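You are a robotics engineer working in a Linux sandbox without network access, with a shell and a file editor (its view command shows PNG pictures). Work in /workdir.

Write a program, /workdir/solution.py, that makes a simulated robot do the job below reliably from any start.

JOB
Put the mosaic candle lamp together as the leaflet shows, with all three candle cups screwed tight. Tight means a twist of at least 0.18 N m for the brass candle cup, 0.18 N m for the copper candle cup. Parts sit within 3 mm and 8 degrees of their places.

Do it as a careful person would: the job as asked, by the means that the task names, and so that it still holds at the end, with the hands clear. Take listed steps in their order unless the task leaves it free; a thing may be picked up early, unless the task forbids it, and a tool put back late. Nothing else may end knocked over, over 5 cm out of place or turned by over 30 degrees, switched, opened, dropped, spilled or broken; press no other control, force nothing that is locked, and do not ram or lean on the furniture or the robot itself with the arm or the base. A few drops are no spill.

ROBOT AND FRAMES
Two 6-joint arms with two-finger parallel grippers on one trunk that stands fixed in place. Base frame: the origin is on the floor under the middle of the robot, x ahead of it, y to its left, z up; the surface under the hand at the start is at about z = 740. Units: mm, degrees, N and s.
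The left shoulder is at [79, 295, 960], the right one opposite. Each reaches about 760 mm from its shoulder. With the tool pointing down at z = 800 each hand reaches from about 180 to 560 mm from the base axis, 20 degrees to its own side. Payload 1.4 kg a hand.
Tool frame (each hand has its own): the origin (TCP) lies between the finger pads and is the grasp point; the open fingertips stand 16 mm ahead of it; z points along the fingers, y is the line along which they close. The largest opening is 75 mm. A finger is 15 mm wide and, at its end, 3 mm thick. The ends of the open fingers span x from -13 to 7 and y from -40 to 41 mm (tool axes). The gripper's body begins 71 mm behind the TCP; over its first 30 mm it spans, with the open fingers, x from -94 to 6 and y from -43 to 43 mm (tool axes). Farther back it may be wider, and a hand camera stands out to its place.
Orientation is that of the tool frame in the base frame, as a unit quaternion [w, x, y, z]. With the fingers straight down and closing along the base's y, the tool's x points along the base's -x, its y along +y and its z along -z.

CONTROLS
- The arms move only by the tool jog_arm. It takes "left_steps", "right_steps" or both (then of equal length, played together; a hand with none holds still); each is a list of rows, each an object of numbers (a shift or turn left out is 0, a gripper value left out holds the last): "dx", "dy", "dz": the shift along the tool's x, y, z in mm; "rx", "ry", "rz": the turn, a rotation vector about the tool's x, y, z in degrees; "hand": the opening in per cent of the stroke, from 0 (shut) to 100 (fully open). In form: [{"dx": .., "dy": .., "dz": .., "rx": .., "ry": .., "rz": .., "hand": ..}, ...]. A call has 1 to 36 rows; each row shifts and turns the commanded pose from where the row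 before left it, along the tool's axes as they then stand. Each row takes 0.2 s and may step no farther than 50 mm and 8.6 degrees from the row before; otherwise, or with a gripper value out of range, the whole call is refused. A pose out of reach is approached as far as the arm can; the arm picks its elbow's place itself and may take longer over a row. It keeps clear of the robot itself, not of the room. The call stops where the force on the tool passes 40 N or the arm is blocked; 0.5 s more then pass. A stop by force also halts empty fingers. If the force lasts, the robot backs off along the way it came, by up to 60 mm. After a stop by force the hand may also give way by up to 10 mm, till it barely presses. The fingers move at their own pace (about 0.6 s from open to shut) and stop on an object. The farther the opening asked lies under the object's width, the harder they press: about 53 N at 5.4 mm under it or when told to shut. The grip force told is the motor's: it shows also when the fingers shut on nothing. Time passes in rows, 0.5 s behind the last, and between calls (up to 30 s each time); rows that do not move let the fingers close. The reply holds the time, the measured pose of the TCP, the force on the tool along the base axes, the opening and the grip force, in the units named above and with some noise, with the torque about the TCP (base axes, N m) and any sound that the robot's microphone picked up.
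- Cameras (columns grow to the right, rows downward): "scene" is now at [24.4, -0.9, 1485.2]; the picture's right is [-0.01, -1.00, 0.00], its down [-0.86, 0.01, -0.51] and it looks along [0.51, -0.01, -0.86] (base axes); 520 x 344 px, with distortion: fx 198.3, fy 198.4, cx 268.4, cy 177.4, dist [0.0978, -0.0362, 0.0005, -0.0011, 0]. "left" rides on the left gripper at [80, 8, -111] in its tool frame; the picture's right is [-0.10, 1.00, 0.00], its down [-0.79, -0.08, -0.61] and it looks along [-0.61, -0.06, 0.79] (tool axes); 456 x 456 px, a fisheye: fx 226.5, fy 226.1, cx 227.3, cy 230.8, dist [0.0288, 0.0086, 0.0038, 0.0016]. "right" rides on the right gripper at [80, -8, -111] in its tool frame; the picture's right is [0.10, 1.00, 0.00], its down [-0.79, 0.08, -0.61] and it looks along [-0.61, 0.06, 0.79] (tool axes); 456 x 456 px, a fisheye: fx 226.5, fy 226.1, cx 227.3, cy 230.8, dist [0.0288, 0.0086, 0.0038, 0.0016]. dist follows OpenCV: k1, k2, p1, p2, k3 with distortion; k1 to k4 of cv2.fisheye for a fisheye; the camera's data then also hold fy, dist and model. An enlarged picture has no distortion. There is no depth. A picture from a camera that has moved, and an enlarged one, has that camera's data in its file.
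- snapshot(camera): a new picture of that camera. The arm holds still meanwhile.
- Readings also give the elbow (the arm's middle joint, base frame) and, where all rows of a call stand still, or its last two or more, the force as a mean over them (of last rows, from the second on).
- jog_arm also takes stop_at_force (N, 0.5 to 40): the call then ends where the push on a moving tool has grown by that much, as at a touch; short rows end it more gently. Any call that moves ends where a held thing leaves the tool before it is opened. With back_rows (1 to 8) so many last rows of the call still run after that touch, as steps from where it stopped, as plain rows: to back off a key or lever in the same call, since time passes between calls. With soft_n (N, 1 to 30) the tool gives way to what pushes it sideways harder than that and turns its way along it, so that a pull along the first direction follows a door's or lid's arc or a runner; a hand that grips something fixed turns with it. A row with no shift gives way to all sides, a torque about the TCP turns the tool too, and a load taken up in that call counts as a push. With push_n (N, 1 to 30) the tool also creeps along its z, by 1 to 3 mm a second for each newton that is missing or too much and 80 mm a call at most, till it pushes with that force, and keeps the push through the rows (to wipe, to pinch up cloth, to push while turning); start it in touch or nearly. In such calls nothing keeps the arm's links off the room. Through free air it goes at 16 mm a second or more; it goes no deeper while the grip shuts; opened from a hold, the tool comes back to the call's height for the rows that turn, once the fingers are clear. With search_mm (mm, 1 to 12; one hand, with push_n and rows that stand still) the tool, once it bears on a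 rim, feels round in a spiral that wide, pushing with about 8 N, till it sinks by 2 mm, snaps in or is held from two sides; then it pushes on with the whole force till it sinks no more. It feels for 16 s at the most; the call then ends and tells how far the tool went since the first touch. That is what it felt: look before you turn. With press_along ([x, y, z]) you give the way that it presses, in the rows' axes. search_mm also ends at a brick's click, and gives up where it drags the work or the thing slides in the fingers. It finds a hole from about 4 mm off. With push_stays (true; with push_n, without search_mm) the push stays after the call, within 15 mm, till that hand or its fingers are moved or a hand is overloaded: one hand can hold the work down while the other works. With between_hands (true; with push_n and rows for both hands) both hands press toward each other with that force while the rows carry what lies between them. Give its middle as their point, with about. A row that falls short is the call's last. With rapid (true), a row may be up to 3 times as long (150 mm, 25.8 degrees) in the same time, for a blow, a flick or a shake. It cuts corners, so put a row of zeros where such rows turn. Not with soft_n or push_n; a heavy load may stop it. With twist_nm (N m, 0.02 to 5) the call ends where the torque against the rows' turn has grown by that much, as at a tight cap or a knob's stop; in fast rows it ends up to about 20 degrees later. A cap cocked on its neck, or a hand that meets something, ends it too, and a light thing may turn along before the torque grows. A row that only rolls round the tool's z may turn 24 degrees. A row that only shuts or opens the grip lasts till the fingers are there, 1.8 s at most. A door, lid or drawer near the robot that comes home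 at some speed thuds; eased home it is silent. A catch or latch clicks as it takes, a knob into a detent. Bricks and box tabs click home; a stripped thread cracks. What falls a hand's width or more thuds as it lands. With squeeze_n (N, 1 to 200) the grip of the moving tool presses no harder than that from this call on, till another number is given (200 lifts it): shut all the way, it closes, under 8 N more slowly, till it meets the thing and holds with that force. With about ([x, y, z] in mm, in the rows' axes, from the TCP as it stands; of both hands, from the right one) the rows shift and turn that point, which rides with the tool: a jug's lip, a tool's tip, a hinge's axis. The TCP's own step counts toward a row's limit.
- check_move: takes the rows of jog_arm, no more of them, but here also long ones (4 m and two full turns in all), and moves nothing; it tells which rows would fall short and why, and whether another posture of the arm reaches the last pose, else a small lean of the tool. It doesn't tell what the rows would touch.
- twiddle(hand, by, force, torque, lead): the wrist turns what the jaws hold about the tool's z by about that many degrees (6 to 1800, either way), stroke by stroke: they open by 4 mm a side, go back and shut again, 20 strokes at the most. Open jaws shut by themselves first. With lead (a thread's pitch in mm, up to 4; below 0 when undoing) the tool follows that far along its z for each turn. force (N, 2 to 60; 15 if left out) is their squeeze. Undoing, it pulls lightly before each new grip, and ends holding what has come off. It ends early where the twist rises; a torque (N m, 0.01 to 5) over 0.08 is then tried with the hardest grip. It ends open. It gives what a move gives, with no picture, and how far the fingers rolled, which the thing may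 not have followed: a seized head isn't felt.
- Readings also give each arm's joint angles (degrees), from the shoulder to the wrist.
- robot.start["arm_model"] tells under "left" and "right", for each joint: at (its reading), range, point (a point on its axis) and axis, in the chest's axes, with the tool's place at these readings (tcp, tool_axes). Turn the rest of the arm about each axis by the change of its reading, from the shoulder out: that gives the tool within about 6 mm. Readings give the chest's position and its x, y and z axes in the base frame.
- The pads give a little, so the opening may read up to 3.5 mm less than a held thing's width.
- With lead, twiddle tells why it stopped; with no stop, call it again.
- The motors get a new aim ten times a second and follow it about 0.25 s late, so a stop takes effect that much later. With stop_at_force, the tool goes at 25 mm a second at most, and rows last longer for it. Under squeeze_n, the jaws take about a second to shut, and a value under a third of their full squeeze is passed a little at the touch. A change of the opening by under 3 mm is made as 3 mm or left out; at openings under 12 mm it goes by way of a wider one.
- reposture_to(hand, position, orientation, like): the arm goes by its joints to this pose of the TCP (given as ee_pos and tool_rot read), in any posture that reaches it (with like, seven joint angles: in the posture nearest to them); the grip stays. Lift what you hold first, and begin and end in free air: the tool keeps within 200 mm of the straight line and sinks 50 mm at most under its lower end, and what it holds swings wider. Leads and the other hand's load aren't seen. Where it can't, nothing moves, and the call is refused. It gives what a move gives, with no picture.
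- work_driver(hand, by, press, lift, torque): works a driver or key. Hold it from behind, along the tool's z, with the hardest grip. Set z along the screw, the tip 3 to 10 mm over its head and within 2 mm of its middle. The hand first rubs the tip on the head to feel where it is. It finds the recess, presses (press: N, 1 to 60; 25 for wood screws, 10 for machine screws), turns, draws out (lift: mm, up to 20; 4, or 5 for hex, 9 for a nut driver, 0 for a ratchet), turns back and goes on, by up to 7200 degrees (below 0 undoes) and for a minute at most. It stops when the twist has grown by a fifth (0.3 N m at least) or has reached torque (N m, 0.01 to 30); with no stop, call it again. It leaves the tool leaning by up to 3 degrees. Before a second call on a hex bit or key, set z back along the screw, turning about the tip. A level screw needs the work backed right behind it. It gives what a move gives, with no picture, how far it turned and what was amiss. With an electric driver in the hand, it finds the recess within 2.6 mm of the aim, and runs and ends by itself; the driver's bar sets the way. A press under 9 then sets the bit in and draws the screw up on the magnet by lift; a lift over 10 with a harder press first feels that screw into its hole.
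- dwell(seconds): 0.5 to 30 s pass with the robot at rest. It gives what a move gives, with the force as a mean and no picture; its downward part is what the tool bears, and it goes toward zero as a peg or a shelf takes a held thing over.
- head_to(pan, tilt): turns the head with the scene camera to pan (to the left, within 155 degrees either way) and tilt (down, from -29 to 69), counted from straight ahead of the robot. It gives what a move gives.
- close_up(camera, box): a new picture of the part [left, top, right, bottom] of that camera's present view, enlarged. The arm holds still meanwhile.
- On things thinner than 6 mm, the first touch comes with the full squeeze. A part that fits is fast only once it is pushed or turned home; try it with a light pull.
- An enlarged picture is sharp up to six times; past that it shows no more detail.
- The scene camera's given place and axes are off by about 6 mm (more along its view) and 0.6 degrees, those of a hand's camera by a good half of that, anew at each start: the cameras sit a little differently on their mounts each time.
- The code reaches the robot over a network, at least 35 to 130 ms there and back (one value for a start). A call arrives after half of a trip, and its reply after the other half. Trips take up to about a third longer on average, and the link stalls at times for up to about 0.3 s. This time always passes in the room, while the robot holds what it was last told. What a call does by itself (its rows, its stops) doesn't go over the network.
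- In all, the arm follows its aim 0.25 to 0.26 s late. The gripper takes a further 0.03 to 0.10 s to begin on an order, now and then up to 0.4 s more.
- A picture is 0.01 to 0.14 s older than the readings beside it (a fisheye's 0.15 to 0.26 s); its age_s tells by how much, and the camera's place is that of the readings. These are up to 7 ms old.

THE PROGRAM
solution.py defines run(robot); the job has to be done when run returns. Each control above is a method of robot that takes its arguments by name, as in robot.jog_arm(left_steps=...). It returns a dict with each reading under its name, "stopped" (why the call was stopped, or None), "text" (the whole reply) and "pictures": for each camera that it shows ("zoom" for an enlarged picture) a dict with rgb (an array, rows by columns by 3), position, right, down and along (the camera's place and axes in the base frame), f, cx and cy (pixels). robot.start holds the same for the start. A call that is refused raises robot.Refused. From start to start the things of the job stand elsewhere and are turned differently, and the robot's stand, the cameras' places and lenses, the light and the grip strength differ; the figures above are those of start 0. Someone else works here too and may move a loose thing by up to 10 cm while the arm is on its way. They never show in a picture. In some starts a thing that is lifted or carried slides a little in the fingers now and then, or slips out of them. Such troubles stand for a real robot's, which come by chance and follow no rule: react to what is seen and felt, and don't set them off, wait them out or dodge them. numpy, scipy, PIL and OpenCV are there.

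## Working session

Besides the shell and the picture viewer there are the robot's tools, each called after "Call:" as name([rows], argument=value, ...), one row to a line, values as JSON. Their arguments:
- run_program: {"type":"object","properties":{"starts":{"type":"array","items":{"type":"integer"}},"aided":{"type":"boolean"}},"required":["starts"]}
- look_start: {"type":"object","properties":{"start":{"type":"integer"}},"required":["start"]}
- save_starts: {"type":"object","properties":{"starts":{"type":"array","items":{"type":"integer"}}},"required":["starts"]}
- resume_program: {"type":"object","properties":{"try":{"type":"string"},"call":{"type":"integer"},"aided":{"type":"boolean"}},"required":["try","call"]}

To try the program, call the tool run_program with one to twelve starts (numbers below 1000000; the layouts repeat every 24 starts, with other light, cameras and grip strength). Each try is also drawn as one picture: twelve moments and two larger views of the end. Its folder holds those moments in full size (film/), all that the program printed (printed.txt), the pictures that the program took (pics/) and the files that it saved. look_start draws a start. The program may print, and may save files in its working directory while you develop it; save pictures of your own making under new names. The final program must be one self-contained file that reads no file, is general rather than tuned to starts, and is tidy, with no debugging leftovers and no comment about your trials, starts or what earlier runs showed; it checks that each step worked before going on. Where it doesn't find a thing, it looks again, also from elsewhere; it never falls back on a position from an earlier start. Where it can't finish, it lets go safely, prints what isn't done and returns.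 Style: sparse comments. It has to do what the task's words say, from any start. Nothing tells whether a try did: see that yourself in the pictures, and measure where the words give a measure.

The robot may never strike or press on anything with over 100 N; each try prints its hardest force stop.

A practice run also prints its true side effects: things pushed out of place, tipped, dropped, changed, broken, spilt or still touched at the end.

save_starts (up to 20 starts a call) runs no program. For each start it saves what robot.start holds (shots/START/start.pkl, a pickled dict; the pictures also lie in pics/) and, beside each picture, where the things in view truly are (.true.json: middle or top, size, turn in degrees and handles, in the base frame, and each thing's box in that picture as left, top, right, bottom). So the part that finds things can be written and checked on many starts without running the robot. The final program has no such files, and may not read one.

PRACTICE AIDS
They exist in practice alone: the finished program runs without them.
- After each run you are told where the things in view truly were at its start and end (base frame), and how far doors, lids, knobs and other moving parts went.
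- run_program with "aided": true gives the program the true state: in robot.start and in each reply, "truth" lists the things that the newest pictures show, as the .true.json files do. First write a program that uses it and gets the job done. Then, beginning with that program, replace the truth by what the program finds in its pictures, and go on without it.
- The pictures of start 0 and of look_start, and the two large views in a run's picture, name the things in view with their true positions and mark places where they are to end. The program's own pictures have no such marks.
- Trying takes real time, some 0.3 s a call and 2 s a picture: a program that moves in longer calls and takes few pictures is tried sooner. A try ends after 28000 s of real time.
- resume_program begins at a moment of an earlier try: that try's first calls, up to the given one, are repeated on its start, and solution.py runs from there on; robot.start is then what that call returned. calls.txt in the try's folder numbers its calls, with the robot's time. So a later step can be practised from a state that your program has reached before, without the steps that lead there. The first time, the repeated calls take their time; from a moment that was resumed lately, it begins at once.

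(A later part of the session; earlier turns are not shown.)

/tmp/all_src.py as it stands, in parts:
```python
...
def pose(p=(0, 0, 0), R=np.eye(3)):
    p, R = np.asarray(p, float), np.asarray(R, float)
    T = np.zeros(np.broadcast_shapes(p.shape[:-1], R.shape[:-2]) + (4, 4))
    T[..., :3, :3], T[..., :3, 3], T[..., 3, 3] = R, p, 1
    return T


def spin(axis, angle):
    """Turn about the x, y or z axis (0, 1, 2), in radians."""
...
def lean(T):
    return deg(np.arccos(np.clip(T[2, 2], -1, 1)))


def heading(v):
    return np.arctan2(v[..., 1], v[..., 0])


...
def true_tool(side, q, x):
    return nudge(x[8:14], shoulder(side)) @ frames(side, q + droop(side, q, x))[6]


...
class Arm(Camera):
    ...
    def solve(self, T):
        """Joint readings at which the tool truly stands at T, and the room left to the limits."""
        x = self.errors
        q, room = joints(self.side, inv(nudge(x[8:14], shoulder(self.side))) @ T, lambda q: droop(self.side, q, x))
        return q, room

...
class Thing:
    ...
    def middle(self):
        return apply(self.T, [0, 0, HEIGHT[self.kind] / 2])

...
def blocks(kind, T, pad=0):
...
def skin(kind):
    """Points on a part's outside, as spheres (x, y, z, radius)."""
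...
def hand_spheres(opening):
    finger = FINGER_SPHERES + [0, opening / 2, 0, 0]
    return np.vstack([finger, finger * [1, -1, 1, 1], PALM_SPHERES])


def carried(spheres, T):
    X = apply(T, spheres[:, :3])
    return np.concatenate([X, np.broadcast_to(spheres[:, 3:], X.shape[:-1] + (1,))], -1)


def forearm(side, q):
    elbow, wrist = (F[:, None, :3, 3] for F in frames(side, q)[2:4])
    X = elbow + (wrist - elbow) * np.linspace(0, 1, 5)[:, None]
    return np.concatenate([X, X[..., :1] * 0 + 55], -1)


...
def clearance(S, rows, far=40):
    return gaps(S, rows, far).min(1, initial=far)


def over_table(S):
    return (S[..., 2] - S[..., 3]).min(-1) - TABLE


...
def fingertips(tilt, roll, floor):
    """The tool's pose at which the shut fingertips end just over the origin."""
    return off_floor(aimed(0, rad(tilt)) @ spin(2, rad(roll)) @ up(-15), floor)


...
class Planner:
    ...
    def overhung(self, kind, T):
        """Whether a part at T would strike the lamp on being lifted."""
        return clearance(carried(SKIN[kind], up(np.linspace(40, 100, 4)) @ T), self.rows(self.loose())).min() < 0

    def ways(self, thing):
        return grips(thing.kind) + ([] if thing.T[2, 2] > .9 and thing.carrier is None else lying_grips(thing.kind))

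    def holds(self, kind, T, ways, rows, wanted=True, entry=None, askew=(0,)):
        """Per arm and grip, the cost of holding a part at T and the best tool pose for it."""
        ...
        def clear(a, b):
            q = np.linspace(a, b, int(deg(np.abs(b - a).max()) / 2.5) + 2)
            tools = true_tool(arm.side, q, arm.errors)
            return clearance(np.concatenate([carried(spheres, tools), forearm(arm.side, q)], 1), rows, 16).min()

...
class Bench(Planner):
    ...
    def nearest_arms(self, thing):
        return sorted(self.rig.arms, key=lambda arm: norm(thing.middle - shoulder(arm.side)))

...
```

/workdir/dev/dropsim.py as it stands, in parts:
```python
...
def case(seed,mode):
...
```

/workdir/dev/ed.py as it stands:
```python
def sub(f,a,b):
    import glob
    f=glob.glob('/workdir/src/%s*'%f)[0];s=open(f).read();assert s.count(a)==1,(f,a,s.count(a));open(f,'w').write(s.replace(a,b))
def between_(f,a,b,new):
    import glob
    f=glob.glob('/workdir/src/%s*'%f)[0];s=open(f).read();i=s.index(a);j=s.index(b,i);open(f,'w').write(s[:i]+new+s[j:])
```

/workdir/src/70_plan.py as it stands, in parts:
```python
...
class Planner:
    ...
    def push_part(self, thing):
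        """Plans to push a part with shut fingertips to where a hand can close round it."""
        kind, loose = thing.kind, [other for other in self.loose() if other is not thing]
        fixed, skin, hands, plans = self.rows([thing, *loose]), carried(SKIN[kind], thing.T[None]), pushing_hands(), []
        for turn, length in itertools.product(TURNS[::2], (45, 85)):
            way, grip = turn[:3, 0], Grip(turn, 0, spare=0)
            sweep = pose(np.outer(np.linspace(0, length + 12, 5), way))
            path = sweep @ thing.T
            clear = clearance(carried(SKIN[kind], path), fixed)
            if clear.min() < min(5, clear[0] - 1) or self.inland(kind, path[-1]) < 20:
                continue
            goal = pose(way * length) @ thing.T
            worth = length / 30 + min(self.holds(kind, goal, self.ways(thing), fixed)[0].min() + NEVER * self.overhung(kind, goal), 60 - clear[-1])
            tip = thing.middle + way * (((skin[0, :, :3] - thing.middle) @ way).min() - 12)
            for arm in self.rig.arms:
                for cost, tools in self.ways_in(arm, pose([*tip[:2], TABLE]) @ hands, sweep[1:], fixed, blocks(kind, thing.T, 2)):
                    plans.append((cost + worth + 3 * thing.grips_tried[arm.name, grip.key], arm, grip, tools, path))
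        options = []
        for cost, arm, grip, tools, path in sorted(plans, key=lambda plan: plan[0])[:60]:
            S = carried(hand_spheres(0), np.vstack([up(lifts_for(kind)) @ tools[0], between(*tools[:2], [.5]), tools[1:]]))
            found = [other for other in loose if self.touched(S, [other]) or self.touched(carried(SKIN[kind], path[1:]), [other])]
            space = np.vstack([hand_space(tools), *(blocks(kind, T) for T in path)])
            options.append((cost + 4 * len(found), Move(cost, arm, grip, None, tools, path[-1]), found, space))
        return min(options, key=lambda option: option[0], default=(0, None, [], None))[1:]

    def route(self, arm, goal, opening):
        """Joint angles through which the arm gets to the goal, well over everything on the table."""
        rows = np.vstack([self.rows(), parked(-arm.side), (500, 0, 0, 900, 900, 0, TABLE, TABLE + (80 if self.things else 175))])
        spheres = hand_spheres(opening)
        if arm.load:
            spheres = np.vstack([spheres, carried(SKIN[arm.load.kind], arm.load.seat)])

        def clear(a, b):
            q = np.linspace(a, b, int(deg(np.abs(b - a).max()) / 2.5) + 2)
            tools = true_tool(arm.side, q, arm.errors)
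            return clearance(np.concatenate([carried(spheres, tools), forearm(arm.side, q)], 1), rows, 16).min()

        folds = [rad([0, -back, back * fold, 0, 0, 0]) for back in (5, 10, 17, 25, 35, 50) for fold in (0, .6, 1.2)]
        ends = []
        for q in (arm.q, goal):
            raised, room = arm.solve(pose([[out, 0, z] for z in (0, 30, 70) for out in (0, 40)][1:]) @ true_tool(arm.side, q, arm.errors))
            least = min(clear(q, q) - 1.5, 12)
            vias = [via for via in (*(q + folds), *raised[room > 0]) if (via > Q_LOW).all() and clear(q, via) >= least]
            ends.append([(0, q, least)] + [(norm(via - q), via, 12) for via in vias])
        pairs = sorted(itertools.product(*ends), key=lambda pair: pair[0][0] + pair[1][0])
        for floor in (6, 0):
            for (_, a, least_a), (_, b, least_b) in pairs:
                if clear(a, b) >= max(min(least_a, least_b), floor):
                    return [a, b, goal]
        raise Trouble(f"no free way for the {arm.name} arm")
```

```bash
cd /workdir; python3 - <<'EOF'
import sys;sys.path.insert(0,'dev')
from ed import *
sub('70','''            worth = length / 30 + min(self.holds(kind, goal, self.ways(thing), fixed)[0].min() + NEVER * self.overhung(kind, goal), 60 - clear[-1])
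''','''            worth = min(self.holds(kind, goal, self.ways(thing), fixed)[0].min() + NEVER * self.overhung(kind, goal), 50)
            worth += max(0, 270 - goal[0, 3]) / 2 - clear[-1] / 4
''')
sub('70','''            raised, room = arm.solve(pose([[out, 0, z] for z in (0, 30, 70) for out in (0, 40)][1:]) @ true_tool(arm.side, q, arm.errors))
''','''            raised, room = arm.solve(steps @ true_tool(arm.side, q, arm.errors))
''')
sub('70','''        ends = []
''','''        steps, ends = pose([[x, y * arm.side, z] for z in (0, 30, 70, 130) for x, y in ((0, 0), (40, 0), (20, 60))][1:]), []
''')
EOF
export OMP_NUM_THREADS=1 OPENBLAS_NUM_THREADS=1; (timeout 560 python3 dev/dropsim.py "[48,72,100,25,76,68]" near v > /tmp/o1 2>&1 &  timeout 560 python3 dev/dropsim.py "[7,11,55,74]" near v > /tmp/o2 2>&1; wait); cat /tmp/o1 /tmp/o2 | cut -c1-520
```

```text
48 FAIL no way to slide the brass cup 038_start1021/state_07 cup 180 [265. -65.] [-90. -36.] moves 2 pushes 2 8s PUSH right -42,-15 from 264,-64 head 119 tilt 25 run 0 cost 66 | T:pushed | PUSH right -42,-15 from 264,-64 head 119 tilt 25 run 0 cost 69 | T:pushed | T:no way to slide the brass cup
72 FAIL no way to slide the red shade 038_start1027/state_15 shade 90 [292.  39.] [111. -14.] moves 1 pushes 1 4s PUSH left -42,15 from 291,39 head -120 tilt 45 run 0 cost 43 | T:pushed | T:no way to slide the red shade
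100 ok 038_start1027/state_12 candle 0 [314.  15.] [ 80. -22.] moves 4 pushes 2 13s PUSH left -45,0 from 313,14 head -80 tilt 59 run 0 cost 50 | T:pushed | PUSH left -34,-28 from 276,4 head -100 tilt 59 run 39 cost 17 | T:pushed | candle@254,-18:r 67/48>29/48@480,-200 w18 22 | candle@477,-199!:r 69/15>39/15 w18 11
25 FAIL no way to slide the brass cup 037_start1011/state_08 cup 180 [309. 101.] [ 99. -13.] moves 2 pushes 2 6s PUSH left -79,29 from 309,101 head -100 tilt 59 run 39 cost 18 | T:pushed | PUSH left -34,-28 from 258,122 head -120 tilt 59 run 19 cost 26 | T:pushed | T:no way to slide the brass cup
76 FAIL pushed 038_start1026/state_09 cup 0 [ 238. -113.] [-106.   55.] moves 7 pushes 7 14s PUSH right -22,38 from 238,-112 head 119 tilt 59 run 0 cost 79 | T:pushed | PUSH right -22,38 from 238,-112 head 119 tilt 59 run 0 cost 82 | T:pushed | PUSH right -22,38 from 238,-112 head 119 tilt 59 run 0 cost 85 | T:pushed | PUSH right -22,38 from 238,-112 head 119 tilt 59 run 0 cost 88 | T:pushed | PUSH right -22,38 from 238,-112 head 119 tilt 59 run 0 cost 91 | T:pushed | PUSH right -22,38 from 238,-112 head 119 tilt 5
68 ok 037_start1031/state_07 cup 0 [ 251. -128.] [-100.   57.] moves 4 pushes 2 7s candle@189,-212:r -9/0>0/0@340,-300 w18 15 | PUSH right 85,0 from 250,-128 head 100 tilt 25 run 0 cost 50 | T:pushed | PUSH right 85,0 from 319,-120 head 80 tilt 45 run 39 cost 3 | T:pushed | cup@392,-120!:r 76/0>161/0 w28 13
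7 ok 038_start1022/state_15 shade 180 [ 320. -163.] [-104.   21.] moves 4 pushes 1 55s PUSH right -79,-29 from 320,-162 head 119 tilt 45 run 39 cost 14 | T:pushed | shade@257,-180:r -71/-54>103/35@309,141 w60 28 | T:no free way for the right arm | T:no free way for the right arm | T:no free way for the right arm | PUTBACK | shade@257,-180:r -71/-39>86/50@457,-219 w60 28 | shade@456,-195!:r 86/-32>18/57 w60 17
11 ok 037_start1031/state_12 candle 90 [ 332. -139.] [-114.  -23.] moves 5 pushes 1 29s shade@333,-377:r -70/0>0/0@320,-440 w60 15 | PUSH right 79,29 from 331,-138 head 80 tilt 59 run 19 cost 43 | T:pushed | candle@396,-112:r -22/-17>-46/-17@223,-202 w18 40 | candle@230,-231:r -26/-35>90/55@420,140 w18 20 | candle@419,138!:l -100/30>-68/30 w18 11
55 ok 038_start1026/state_15 shade 180 [ 290. -122.] [-119.    4.] moves 3 pushes 0 43s shade@290,-121:r -99/-54>92/35@441,-179 w60 31 | T:no free way for the right arm | PUTBACK | shade@290,-121:r -99/-43>109/46@393,142 w60 33 | shade@383,193!:l 109/-41>-57/48 w60 13
74 ok 038_start1028/state_03 column 0 [ 238. -165.] [-112.   33.] moves 5 pushes 2 19s candle@365,-249:r 100/0>20/0@320,-380 w18 15 | candle@297,-299:r -29/15>100/15@240,100 w18 15 | PUSH right 85,0 from 238,-165 head 100 tilt 25 run 0 cost 3 | T:pushed | PUSH right 85,0 from 304,-156 head 80 tilt 25 run 39 cost -0 | T:pushed | column@368,-152!:r 56/15>69/15 w28 10
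```

```bash
cd /workdir; cat > /tmp/t_push.py <<'EOF'
import sys;sys.path.insert(0,'/workdir/dev')
from dropsim import *
for seed in eval(sys.argv[1]):
    job,thing,k,f=case(seed,'near');kind=thing.kind;self=job
    print(seed,kind,round(lean(thing.T)),thing.middle.round(),'foot',job.foot.T[:2,3].round(),'bar',deg(heading(job.bar.T[:3,0])).round(),[t.kind for t in job.lamp()][4:])
    arm=job.nearest_arms(thing)[0];skin=carried(SKIN[kind],thing.T[None])
    lamp=np.vstack([blocks(t.kind,t.T,5) for t in job.lamp()])
    for wa in (0,20*arm.side):
      way=spin(2,rad(wa))[:3,0];tip=thing.middle+way*(((skin[0,:,:3]-thing.middle)@way).min()-12)
      out=[]
      for yaw in range(-180,0,10):
        for tilt in (15,25,35,45,55,65):
            for roll in range(-180,180,30):
                T=pose([*tip[:2],TABLE])@spin(2,rad(yaw*arm.side))@fingertips(tilt,roll*arm.side,6)
                S=carried(hand_spheres(0),T[None]);q,room=arm.solve(T[None]);F=forearm(arm.side,q)
                m=dict(table=over_table(S)[0]-1,room=room[0],body=clearance(S,ROBOT_BODY)[0],fore=clearance(F,ROBOT_BODY)[0],lamp=clearance(S,lamp)[0],part=clearance(S,blocks(kind,thing.T,2))[0])
                out.append((min(m.values()),yaw,tilt,roll,m,deg(q[0]).round()))
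      for o in sorted(out,key=lambda o:-o[0])[:4]: print('  ',wa,o[1:4],{k:int(v) for k,v in o[4].items()},o[5])
EOF
python3 /tmp/t_push.py "[25,72,48,44,31]"
```

```text
25 cup 180 [309. 101. 757.] foot [288.   3.] bar 83.0 ['pan', 'pan', 'bell', 'bar', 'cup']
   0 (-130, 65, -180) {'table': 5, 'room': 10, 'body': 40, 'fore': 40, 'lamp': 16, 'part': 12} [ 9. 64. 90. 78. 38. 34.]
   0 (-120, 65, -180) {'table': 5, 'room': 24, 'body': 40, 'fore': 40, 'lamp': 18, 'part': 14} [  7.  58. 102.  64.  33.  44.]
   0 (-110, 65, -180) {'table': 5, 'room': 26, 'body': 40, 'fore': 40, 'lamp': 20, 'part': 14} [  5.  52. 115.  46.  28.  57.]
   0 (-100, 65, -180) {'table': 5, 'room': 23, 'body': 40, 'fore': 40, 'lamp': 21, 'part': 16} [  4.  46. 129.  22.  25.  75.]
   20 (-130, 65, -180) {'table': 5, 'room': 10, 'body': 40, 'fore': 40, 'lamp': 14, 'part': 9} [10. 64. 89. 77. 37. 36.]
   20 (-120, 65, -180) {'table': 5, 'room': 25, 'body': 40, 'fore': 40, 'lamp': 14, 'part': 10} [  8.  58. 102.  63.  32.  46.]
   20 (-110, 65, -180) {'table': 5, 'room': 25, 'body': 40, 'fore': 40, 'lamp': 15, 'part': 12} [  6.  51. 115.  43.  28.  60.]
   20 (-100, 65, -180) {'table': 5, 'room': 22, 'body': 40, 'fore': 40, 'lamp': 17, 'part': 13} [  6.  45. 130.  18.  25.  79.]
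72 shade 90 [292.  39. 770.] foot [333. -65.] bar 120.0 ['pan', 'bell', 'pan', 'pan', 'shade', 'ball', 'foot', 'shade', 'cup', 'cup', 'cup', 'bar']
   0 (-100, 65, -180) {'table': 5, 'room': 1, 'body': 25, 'fore': 15, 'lamp': 40, 'part': 0} [ 23.  42. 154. -42.  26. 116.]
   0 (-100, 55, -180) {'table': 5, 'room': 4, 'body': 23, 'fore': 26, 'lamp': 38, 'part': 0} [ 25.  38. 153. -31.  36. 113.]
   0 (-90, 45, -150) {'table': 0, 'room': 19, 'body': 13, 'fore': 20, 'lamp': 34, 'part': -1} [ 29.  35. 155. -37.  51.  97.]
   0 (-50, 15, -120) {'table': 5, 'room': 0, 'body': 2, 'fore': 40, 'lamp': 0, 'part': -1} [ 50.  18. 147.  -1.  89. 119.]
   20 (-100, 65, -180) {'table': 5, 'room': -4, 'body': 34, 'fore': 18, 'lamp': 27, 'part': -8} [ 26.  43. 151. -46.  28. 122.]
   20 (-70, 25, -150) {'table': 5, 'room': -9, 'body': -6, 'fore': 40, 'lamp': 0, 'part': -9} [ 46.  22. 152. -19.  79. 127.]
   20 (-80, 35, -150) {'table': 5, 'room': 4, 'body': 0, 'fore': 26, 'lamp': 10, 'part': -9} [ 39.  29. 154. -32.  67. 113.]
   20 (-80, 45, -150) {'table': 0, 'room': 3, 'body': -6, 'fore': 0, 'lamp': 23, 'part': -9} [ 36.  37. 159. -52.  59. 114.]
48 cup 180 [265. -65. 757.] foot [271.  32.] bar 64.0 ['pan', 'foot', 'bar', 'pan']
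   0 (-140, 65, -180) {'table': 5, 'room': 12, 'body': 40, 'fore': 40, 'lamp': 25, 'part': 10} [18. 62. 94. 76. 37. 36.]
   0 (-130, 65, -180) {'table': 5, 'room': 25, 'body': 40, 'fore': 40, 'lamp': 25, 'part': 12} [ 16.  57. 106.  63.  31.  45.]
   0 (-120, 65, -180) {'table': 5, 'room': 24, 'body': 40, 'fore': 40, 'lamp': 25, 'part': 13} [ 13.  51. 118.  45.  27.  57.]
   0 (-110, 65, -180) {'table': 5, 'room': 21, 'body': 40, 'fore': 40, 'lamp': 25, 'part': 14} [ 12.  45. 131.  22.  23.  75.]
   -20 (-140, 65, -180) {'table': 5, 'room': 12, 'body': 40, 'fore': 40, 'lamp': 23, 'part': 7} [19. 63. 93. 76. 36. 38.]
   -20 (-130, 65, -180) {'table': 5, 'room': 26, 'body': 40, 'fore': 40, 'lamp': 23, 'part': 9} [ 17.  57. 105.  62.  30.  47.]
   -20 (-120, 65, -180) {'table': 5, 'room': 23, 'body': 40, 'fore': 40, 'lamp': 22, 'part': 10} [ 15.  51. 118.  43.  26.  60.]
   -20 (-110, 65, -180) {'table': 5, 'room': 20, 'body': 40, 'fore': 40, 'lamp': 22, 'part': 11} [ 14.  45. 132.  19.  23.  79.]
44 candle 90 [238. -47. 749.] foot [288.  55.] bar 76.0 ['foot', 'bar', 'ball', 'cup', 'cup', 'pan', 'cup']
   0 (-140, 55, -180) {'table': 5, 'room': 39, 'body': 40, 'fore': 40, 'lamp': 7, 'part': 13} [ 28.  49. 115.  45.  41.  55.]
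   0 (-140, 65, -180) {'table': 5, 'room': 30, 'body': 38, 'fore': 40, 'lamp': 6, 'part': 23} [ 27.  55. 109.  58.  35.  44.]
   0 (-130, 55, -180) {'table': 5, 'room': 36, 'body': 40, 'fore': 40, 'lamp': 12, 'part': 13} [ 27.  44. 126.  29.  38.  67.]
   0 (-130, 65, -180) {'table': 5, 'room': 28, 'body': 38, 'fore': 40, 'lamp': 14, 'part': 28} [ 25.  49. 121.  40.  30.  56.]
   -20 (-130, 55, -180) {'table': 5, 'room': 35, 'body': 40, 'fore': 40, 'lamp': 8, 'part': 13} [ 28.  44. 125.  28.  37.  70.]
   -20 (-130, 65, -180) {'table': 5, 'room': 27, 'body': 40, 'fore': 40, 'lamp': 7, 'part': 22} [ 27.  49. 120.  39.  29.  60.]
   -20 (-120, 55, -180) {'table': 5, 'room': 32, 'body': 33, 'fore': 40, 'lamp': 12, 'part': 13} [ 28.  40. 137.   8.  36.  85.]
   -20 (-120, 65, -180) {'table': 5, 'room': 24, 'body': 37, 'fore': 40, 'lamp': 14, 'part': 26} [ 26.  43. 134.  13.  26.  79.]
31 cup 0 [ 241. -155.  757.] foot [291. -62.] bar 75.0 ['pan', 'foot', 'bell', 'cup', 'bar']
   0 (-140, 65, -180) {'table': 5, 'room': 14, 'body': 40, 'fore': 40, 'lamp': 5, 'part': 10} [  3.  59. 107.  73.  48.  22.]
   0 (-130, 65, -180) {'table': 5, 'room': 22, 'body': 40, 'fore': 40, 'lamp': 11, 'part': 12} [ -1.  56. 114.  66.  43.  27.]
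   0 (-120, 65, -180) {'table': 5, 'room': 30, 'body': 40, 'fore': 40, 'lamp': 17, 'part': 14} [ -5.  52. 122.  57.  38.  32.]
   0 (-110, 65, -180) {'table': 5, 'room': 32, 'body': 30, 'fore': 40, 'lamp': 22, 'part': 16} [ -9.  49. 131.  47.  34.  38.]
   -20 (-130, 65, -180) {'table': 5, 'room': 22, 'body': 40, 'fore': 40, 'lamp': 5, 'part': 9} [  1.  55. 114.  65.  42.  28.]
   -20 (-120, 65, -180) {'table': 5, 'room': 32, 'body': 40, 'fore': 40, 'lamp': 11, 'part': 10} [ -3.  52. 123.  56.  37.  34.]
   -20 (-110, 65, -180) {'table': 5, 'room': 30, 'body': 32, 'fore': 40, 'lamp': 17, 'part': 12} [ -7.  49. 131.  45.  32.  41.]
   -20 (-100, 65, -180) {'table': 5, 'room': 26, 'body': 8, 'fore': 40, 'lamp': 22, 'part': 14} [-10.  45. 141.  31.  28.  51.]
```

```bash
cd /workdir; sed -i 's/                S=carried(hand_spheres(0),T\[None\])/                if apply(T,[0,0,15])[2]>752: continue\n&/; s/\[:4\]: print/[:3]: print/' /tmp/t_push.py; python3 /tmp/t_push.py "[25,48,44,31]"
```

```text
25 cup 180 [309. 101. 757.] foot [288.   3.] bar 83.0 ['pan', 'pan', 'bell', 'bar', 'cup']
   0 (-70, 35, -150) {'table': 5, 'room': 17, 'body': 14, 'fore': 40, 'lamp': 12, 'part': 4} [ 16.  29. 154. -22.  62. 101.]
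   0 (-80, 35, -150) {'table': 5, 'room': 28, 'body': 39, 'fore': 40, 'lamp': 10, 'part': 1} [ 14.  30. 147. -10.  58.  88.]
   0 (-60, 25, -150) {'table': 5, 'room': 2, 'body': 10, 'fore': 40, 'lamp': 1, 'part': 6} [ 24.  22. 153. -13.  75. 116.]
   20 (-70, 35, -150) {'table': 5, 'room': 15, 'body': 16, 'fore': 40, 'lamp': 6, 'part': 1} [ 18.  29. 153. -22.  63. 103.]
   20 (-60, 45, -120) {'table': 5, 'room': 16, 'body': 0, 'fore': 16, 'lamp': 6, 'part': 0} [ 17.  36. 159. -48.  61.  86.]
   20 (-90, 55, 60) {'table': 2, 'room': -1, 'body': 5, 'fore': 36, 'lamp': 9, 'part': -1} [  19.   31.  156.  -29.   39. -120.]
48 cup 180 [265. -65. 757.] foot [271.  32.] bar 64.0 ['pan', 'foot', 'bar', 'pan']
   0 (-80, 25, -150) {'table': 4, 'room': 12, 'body': 7, 'fore': 40, 'lamp': 10, 'part': 2} [ 30.  23. 152.  -8.  68. 105.]
   0 (-90, 35, -150) {'table': 4, 'room': 25, 'body': 20, 'fore': 40, 'lamp': 18, 'part': 0} [ 23.  30. 149. -12.  55.  90.]
   0 (-90, 25, -150) {'table': 4, 'room': 24, 'body': 21, 'fore': 40, 'lamp': 10, 'part': 0} [ 28.  25. 146.  -0.  65.  93.]
   -20 (-80, 25, -150) {'table': 4, 'room': 10, 'body': 9, 'fore': 40, 'lamp': 4, 'part': -2} [ 32.  23. 151.  -8.  69. 107.]
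   -20 (-80, 35, -150) {'table': 4, 'room': 12, 'body': -2, 'fore': 35, 'lamp': 10, 'part': 0} [ 27.  29. 156. -25.  60. 105.]
   -20 (-100, 35, -180) {'table': 5, 'room': 8, 'body': 25, 'fore': 40, 'lamp': 9, 'part': -3} [ 24.  31. 146.  -4.  53. 109.]
44 candle 90 [238. -47. 749.] foot [288.  55.] bar 76.0 ['foot', 'bar', 'ball', 'cup', 'cup', 'pan', 'cup']
   0 (-110, 35, -180) {'table': 5, 'room': 10, 'body': 7, 'fore': 40, 'lamp': 17, 'part': 1} [ 34.  29. 150.  -8.  57. 107.]
   0 (-100, 35, -150) {'table': 4, 'room': 22, 'body': 8, 'fore': 40, 'lamp': 10, 'part': 1} [ 35.  28. 152. -16.  59.  90.]
   0 (-110, 25, -180) {'table': 5, 'room': 6, 'body': 2, 'fore': 40, 'lamp': 1, 'part': 0} [ 40.  23. 148.  -0.  67. 112.]
   -20 (-80, 25, -120) {'table': 3, 'room': 23, 'body': -1, 'fore': 40, 'lamp': 0, 'part': -4} [ 46.  20. 152. -13.  77.  89.]
   -20 (-110, 35, -180) {'table': 5, 'room': 8, 'body': 10, 'fore': 40, 'lamp': 7, 'part': -4} [ 36.  29. 148.  -8.  57. 109.]
   -20 (-130, 25, 150) {'table': 5, 'room': -3, 'body': 17, 'fore': 40, 'lamp': -2, 'part': -5} [ 41.  27. 139.  14.  66. 121.]
31 cup 0 [ 241. -155.  757.] foot [291. -62.] bar 75.0 ['pan', 'foot', 'bell', 'cup', 'bar']
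   0 (-110, 35, 150) {'table': 5, 'room': 20, 'body': 3, 'fore': 40, 'lamp': 11, 'part': 0} [  1.  28. 152.  14.  54.  98.]
   0 (-100, 35, -150) {'table': 4, 'room': 25, 'body': 14, 'fore': 40, 'lamp': 0, 'part': 1} [  2.  28. 150.   9.  52.  51.]
   0 (-110, 35, -180) {'table': 5, 'room': 28, 'body': 20, 'fore': 40, 'lamp': 7, 'part': 0} [  1.  30. 147.  16.  54.  69.]
   -20 (-90, 35, -150) {'table': 4, 'room': 17, 'body': -1, 'fore': 35, 'lamp': 0, 'part': -1} [  3.  26. 157.  -4.  52.  65.]
   -20 (-100, 35, -180) {'table': 5, 'room': 20, 'body': 1, 'fore': 40, 'lamp': 7, 'part': -2} [  2.  28. 154.   4.  52.  82.]
   -20 (-110, 25, 150) {'table': 5, 'room': 7, 'body': 3, 'fore': 34, 'lamp': 1, 'part': -3} [ 11.  19. 155.  11.  62. 110.]
```

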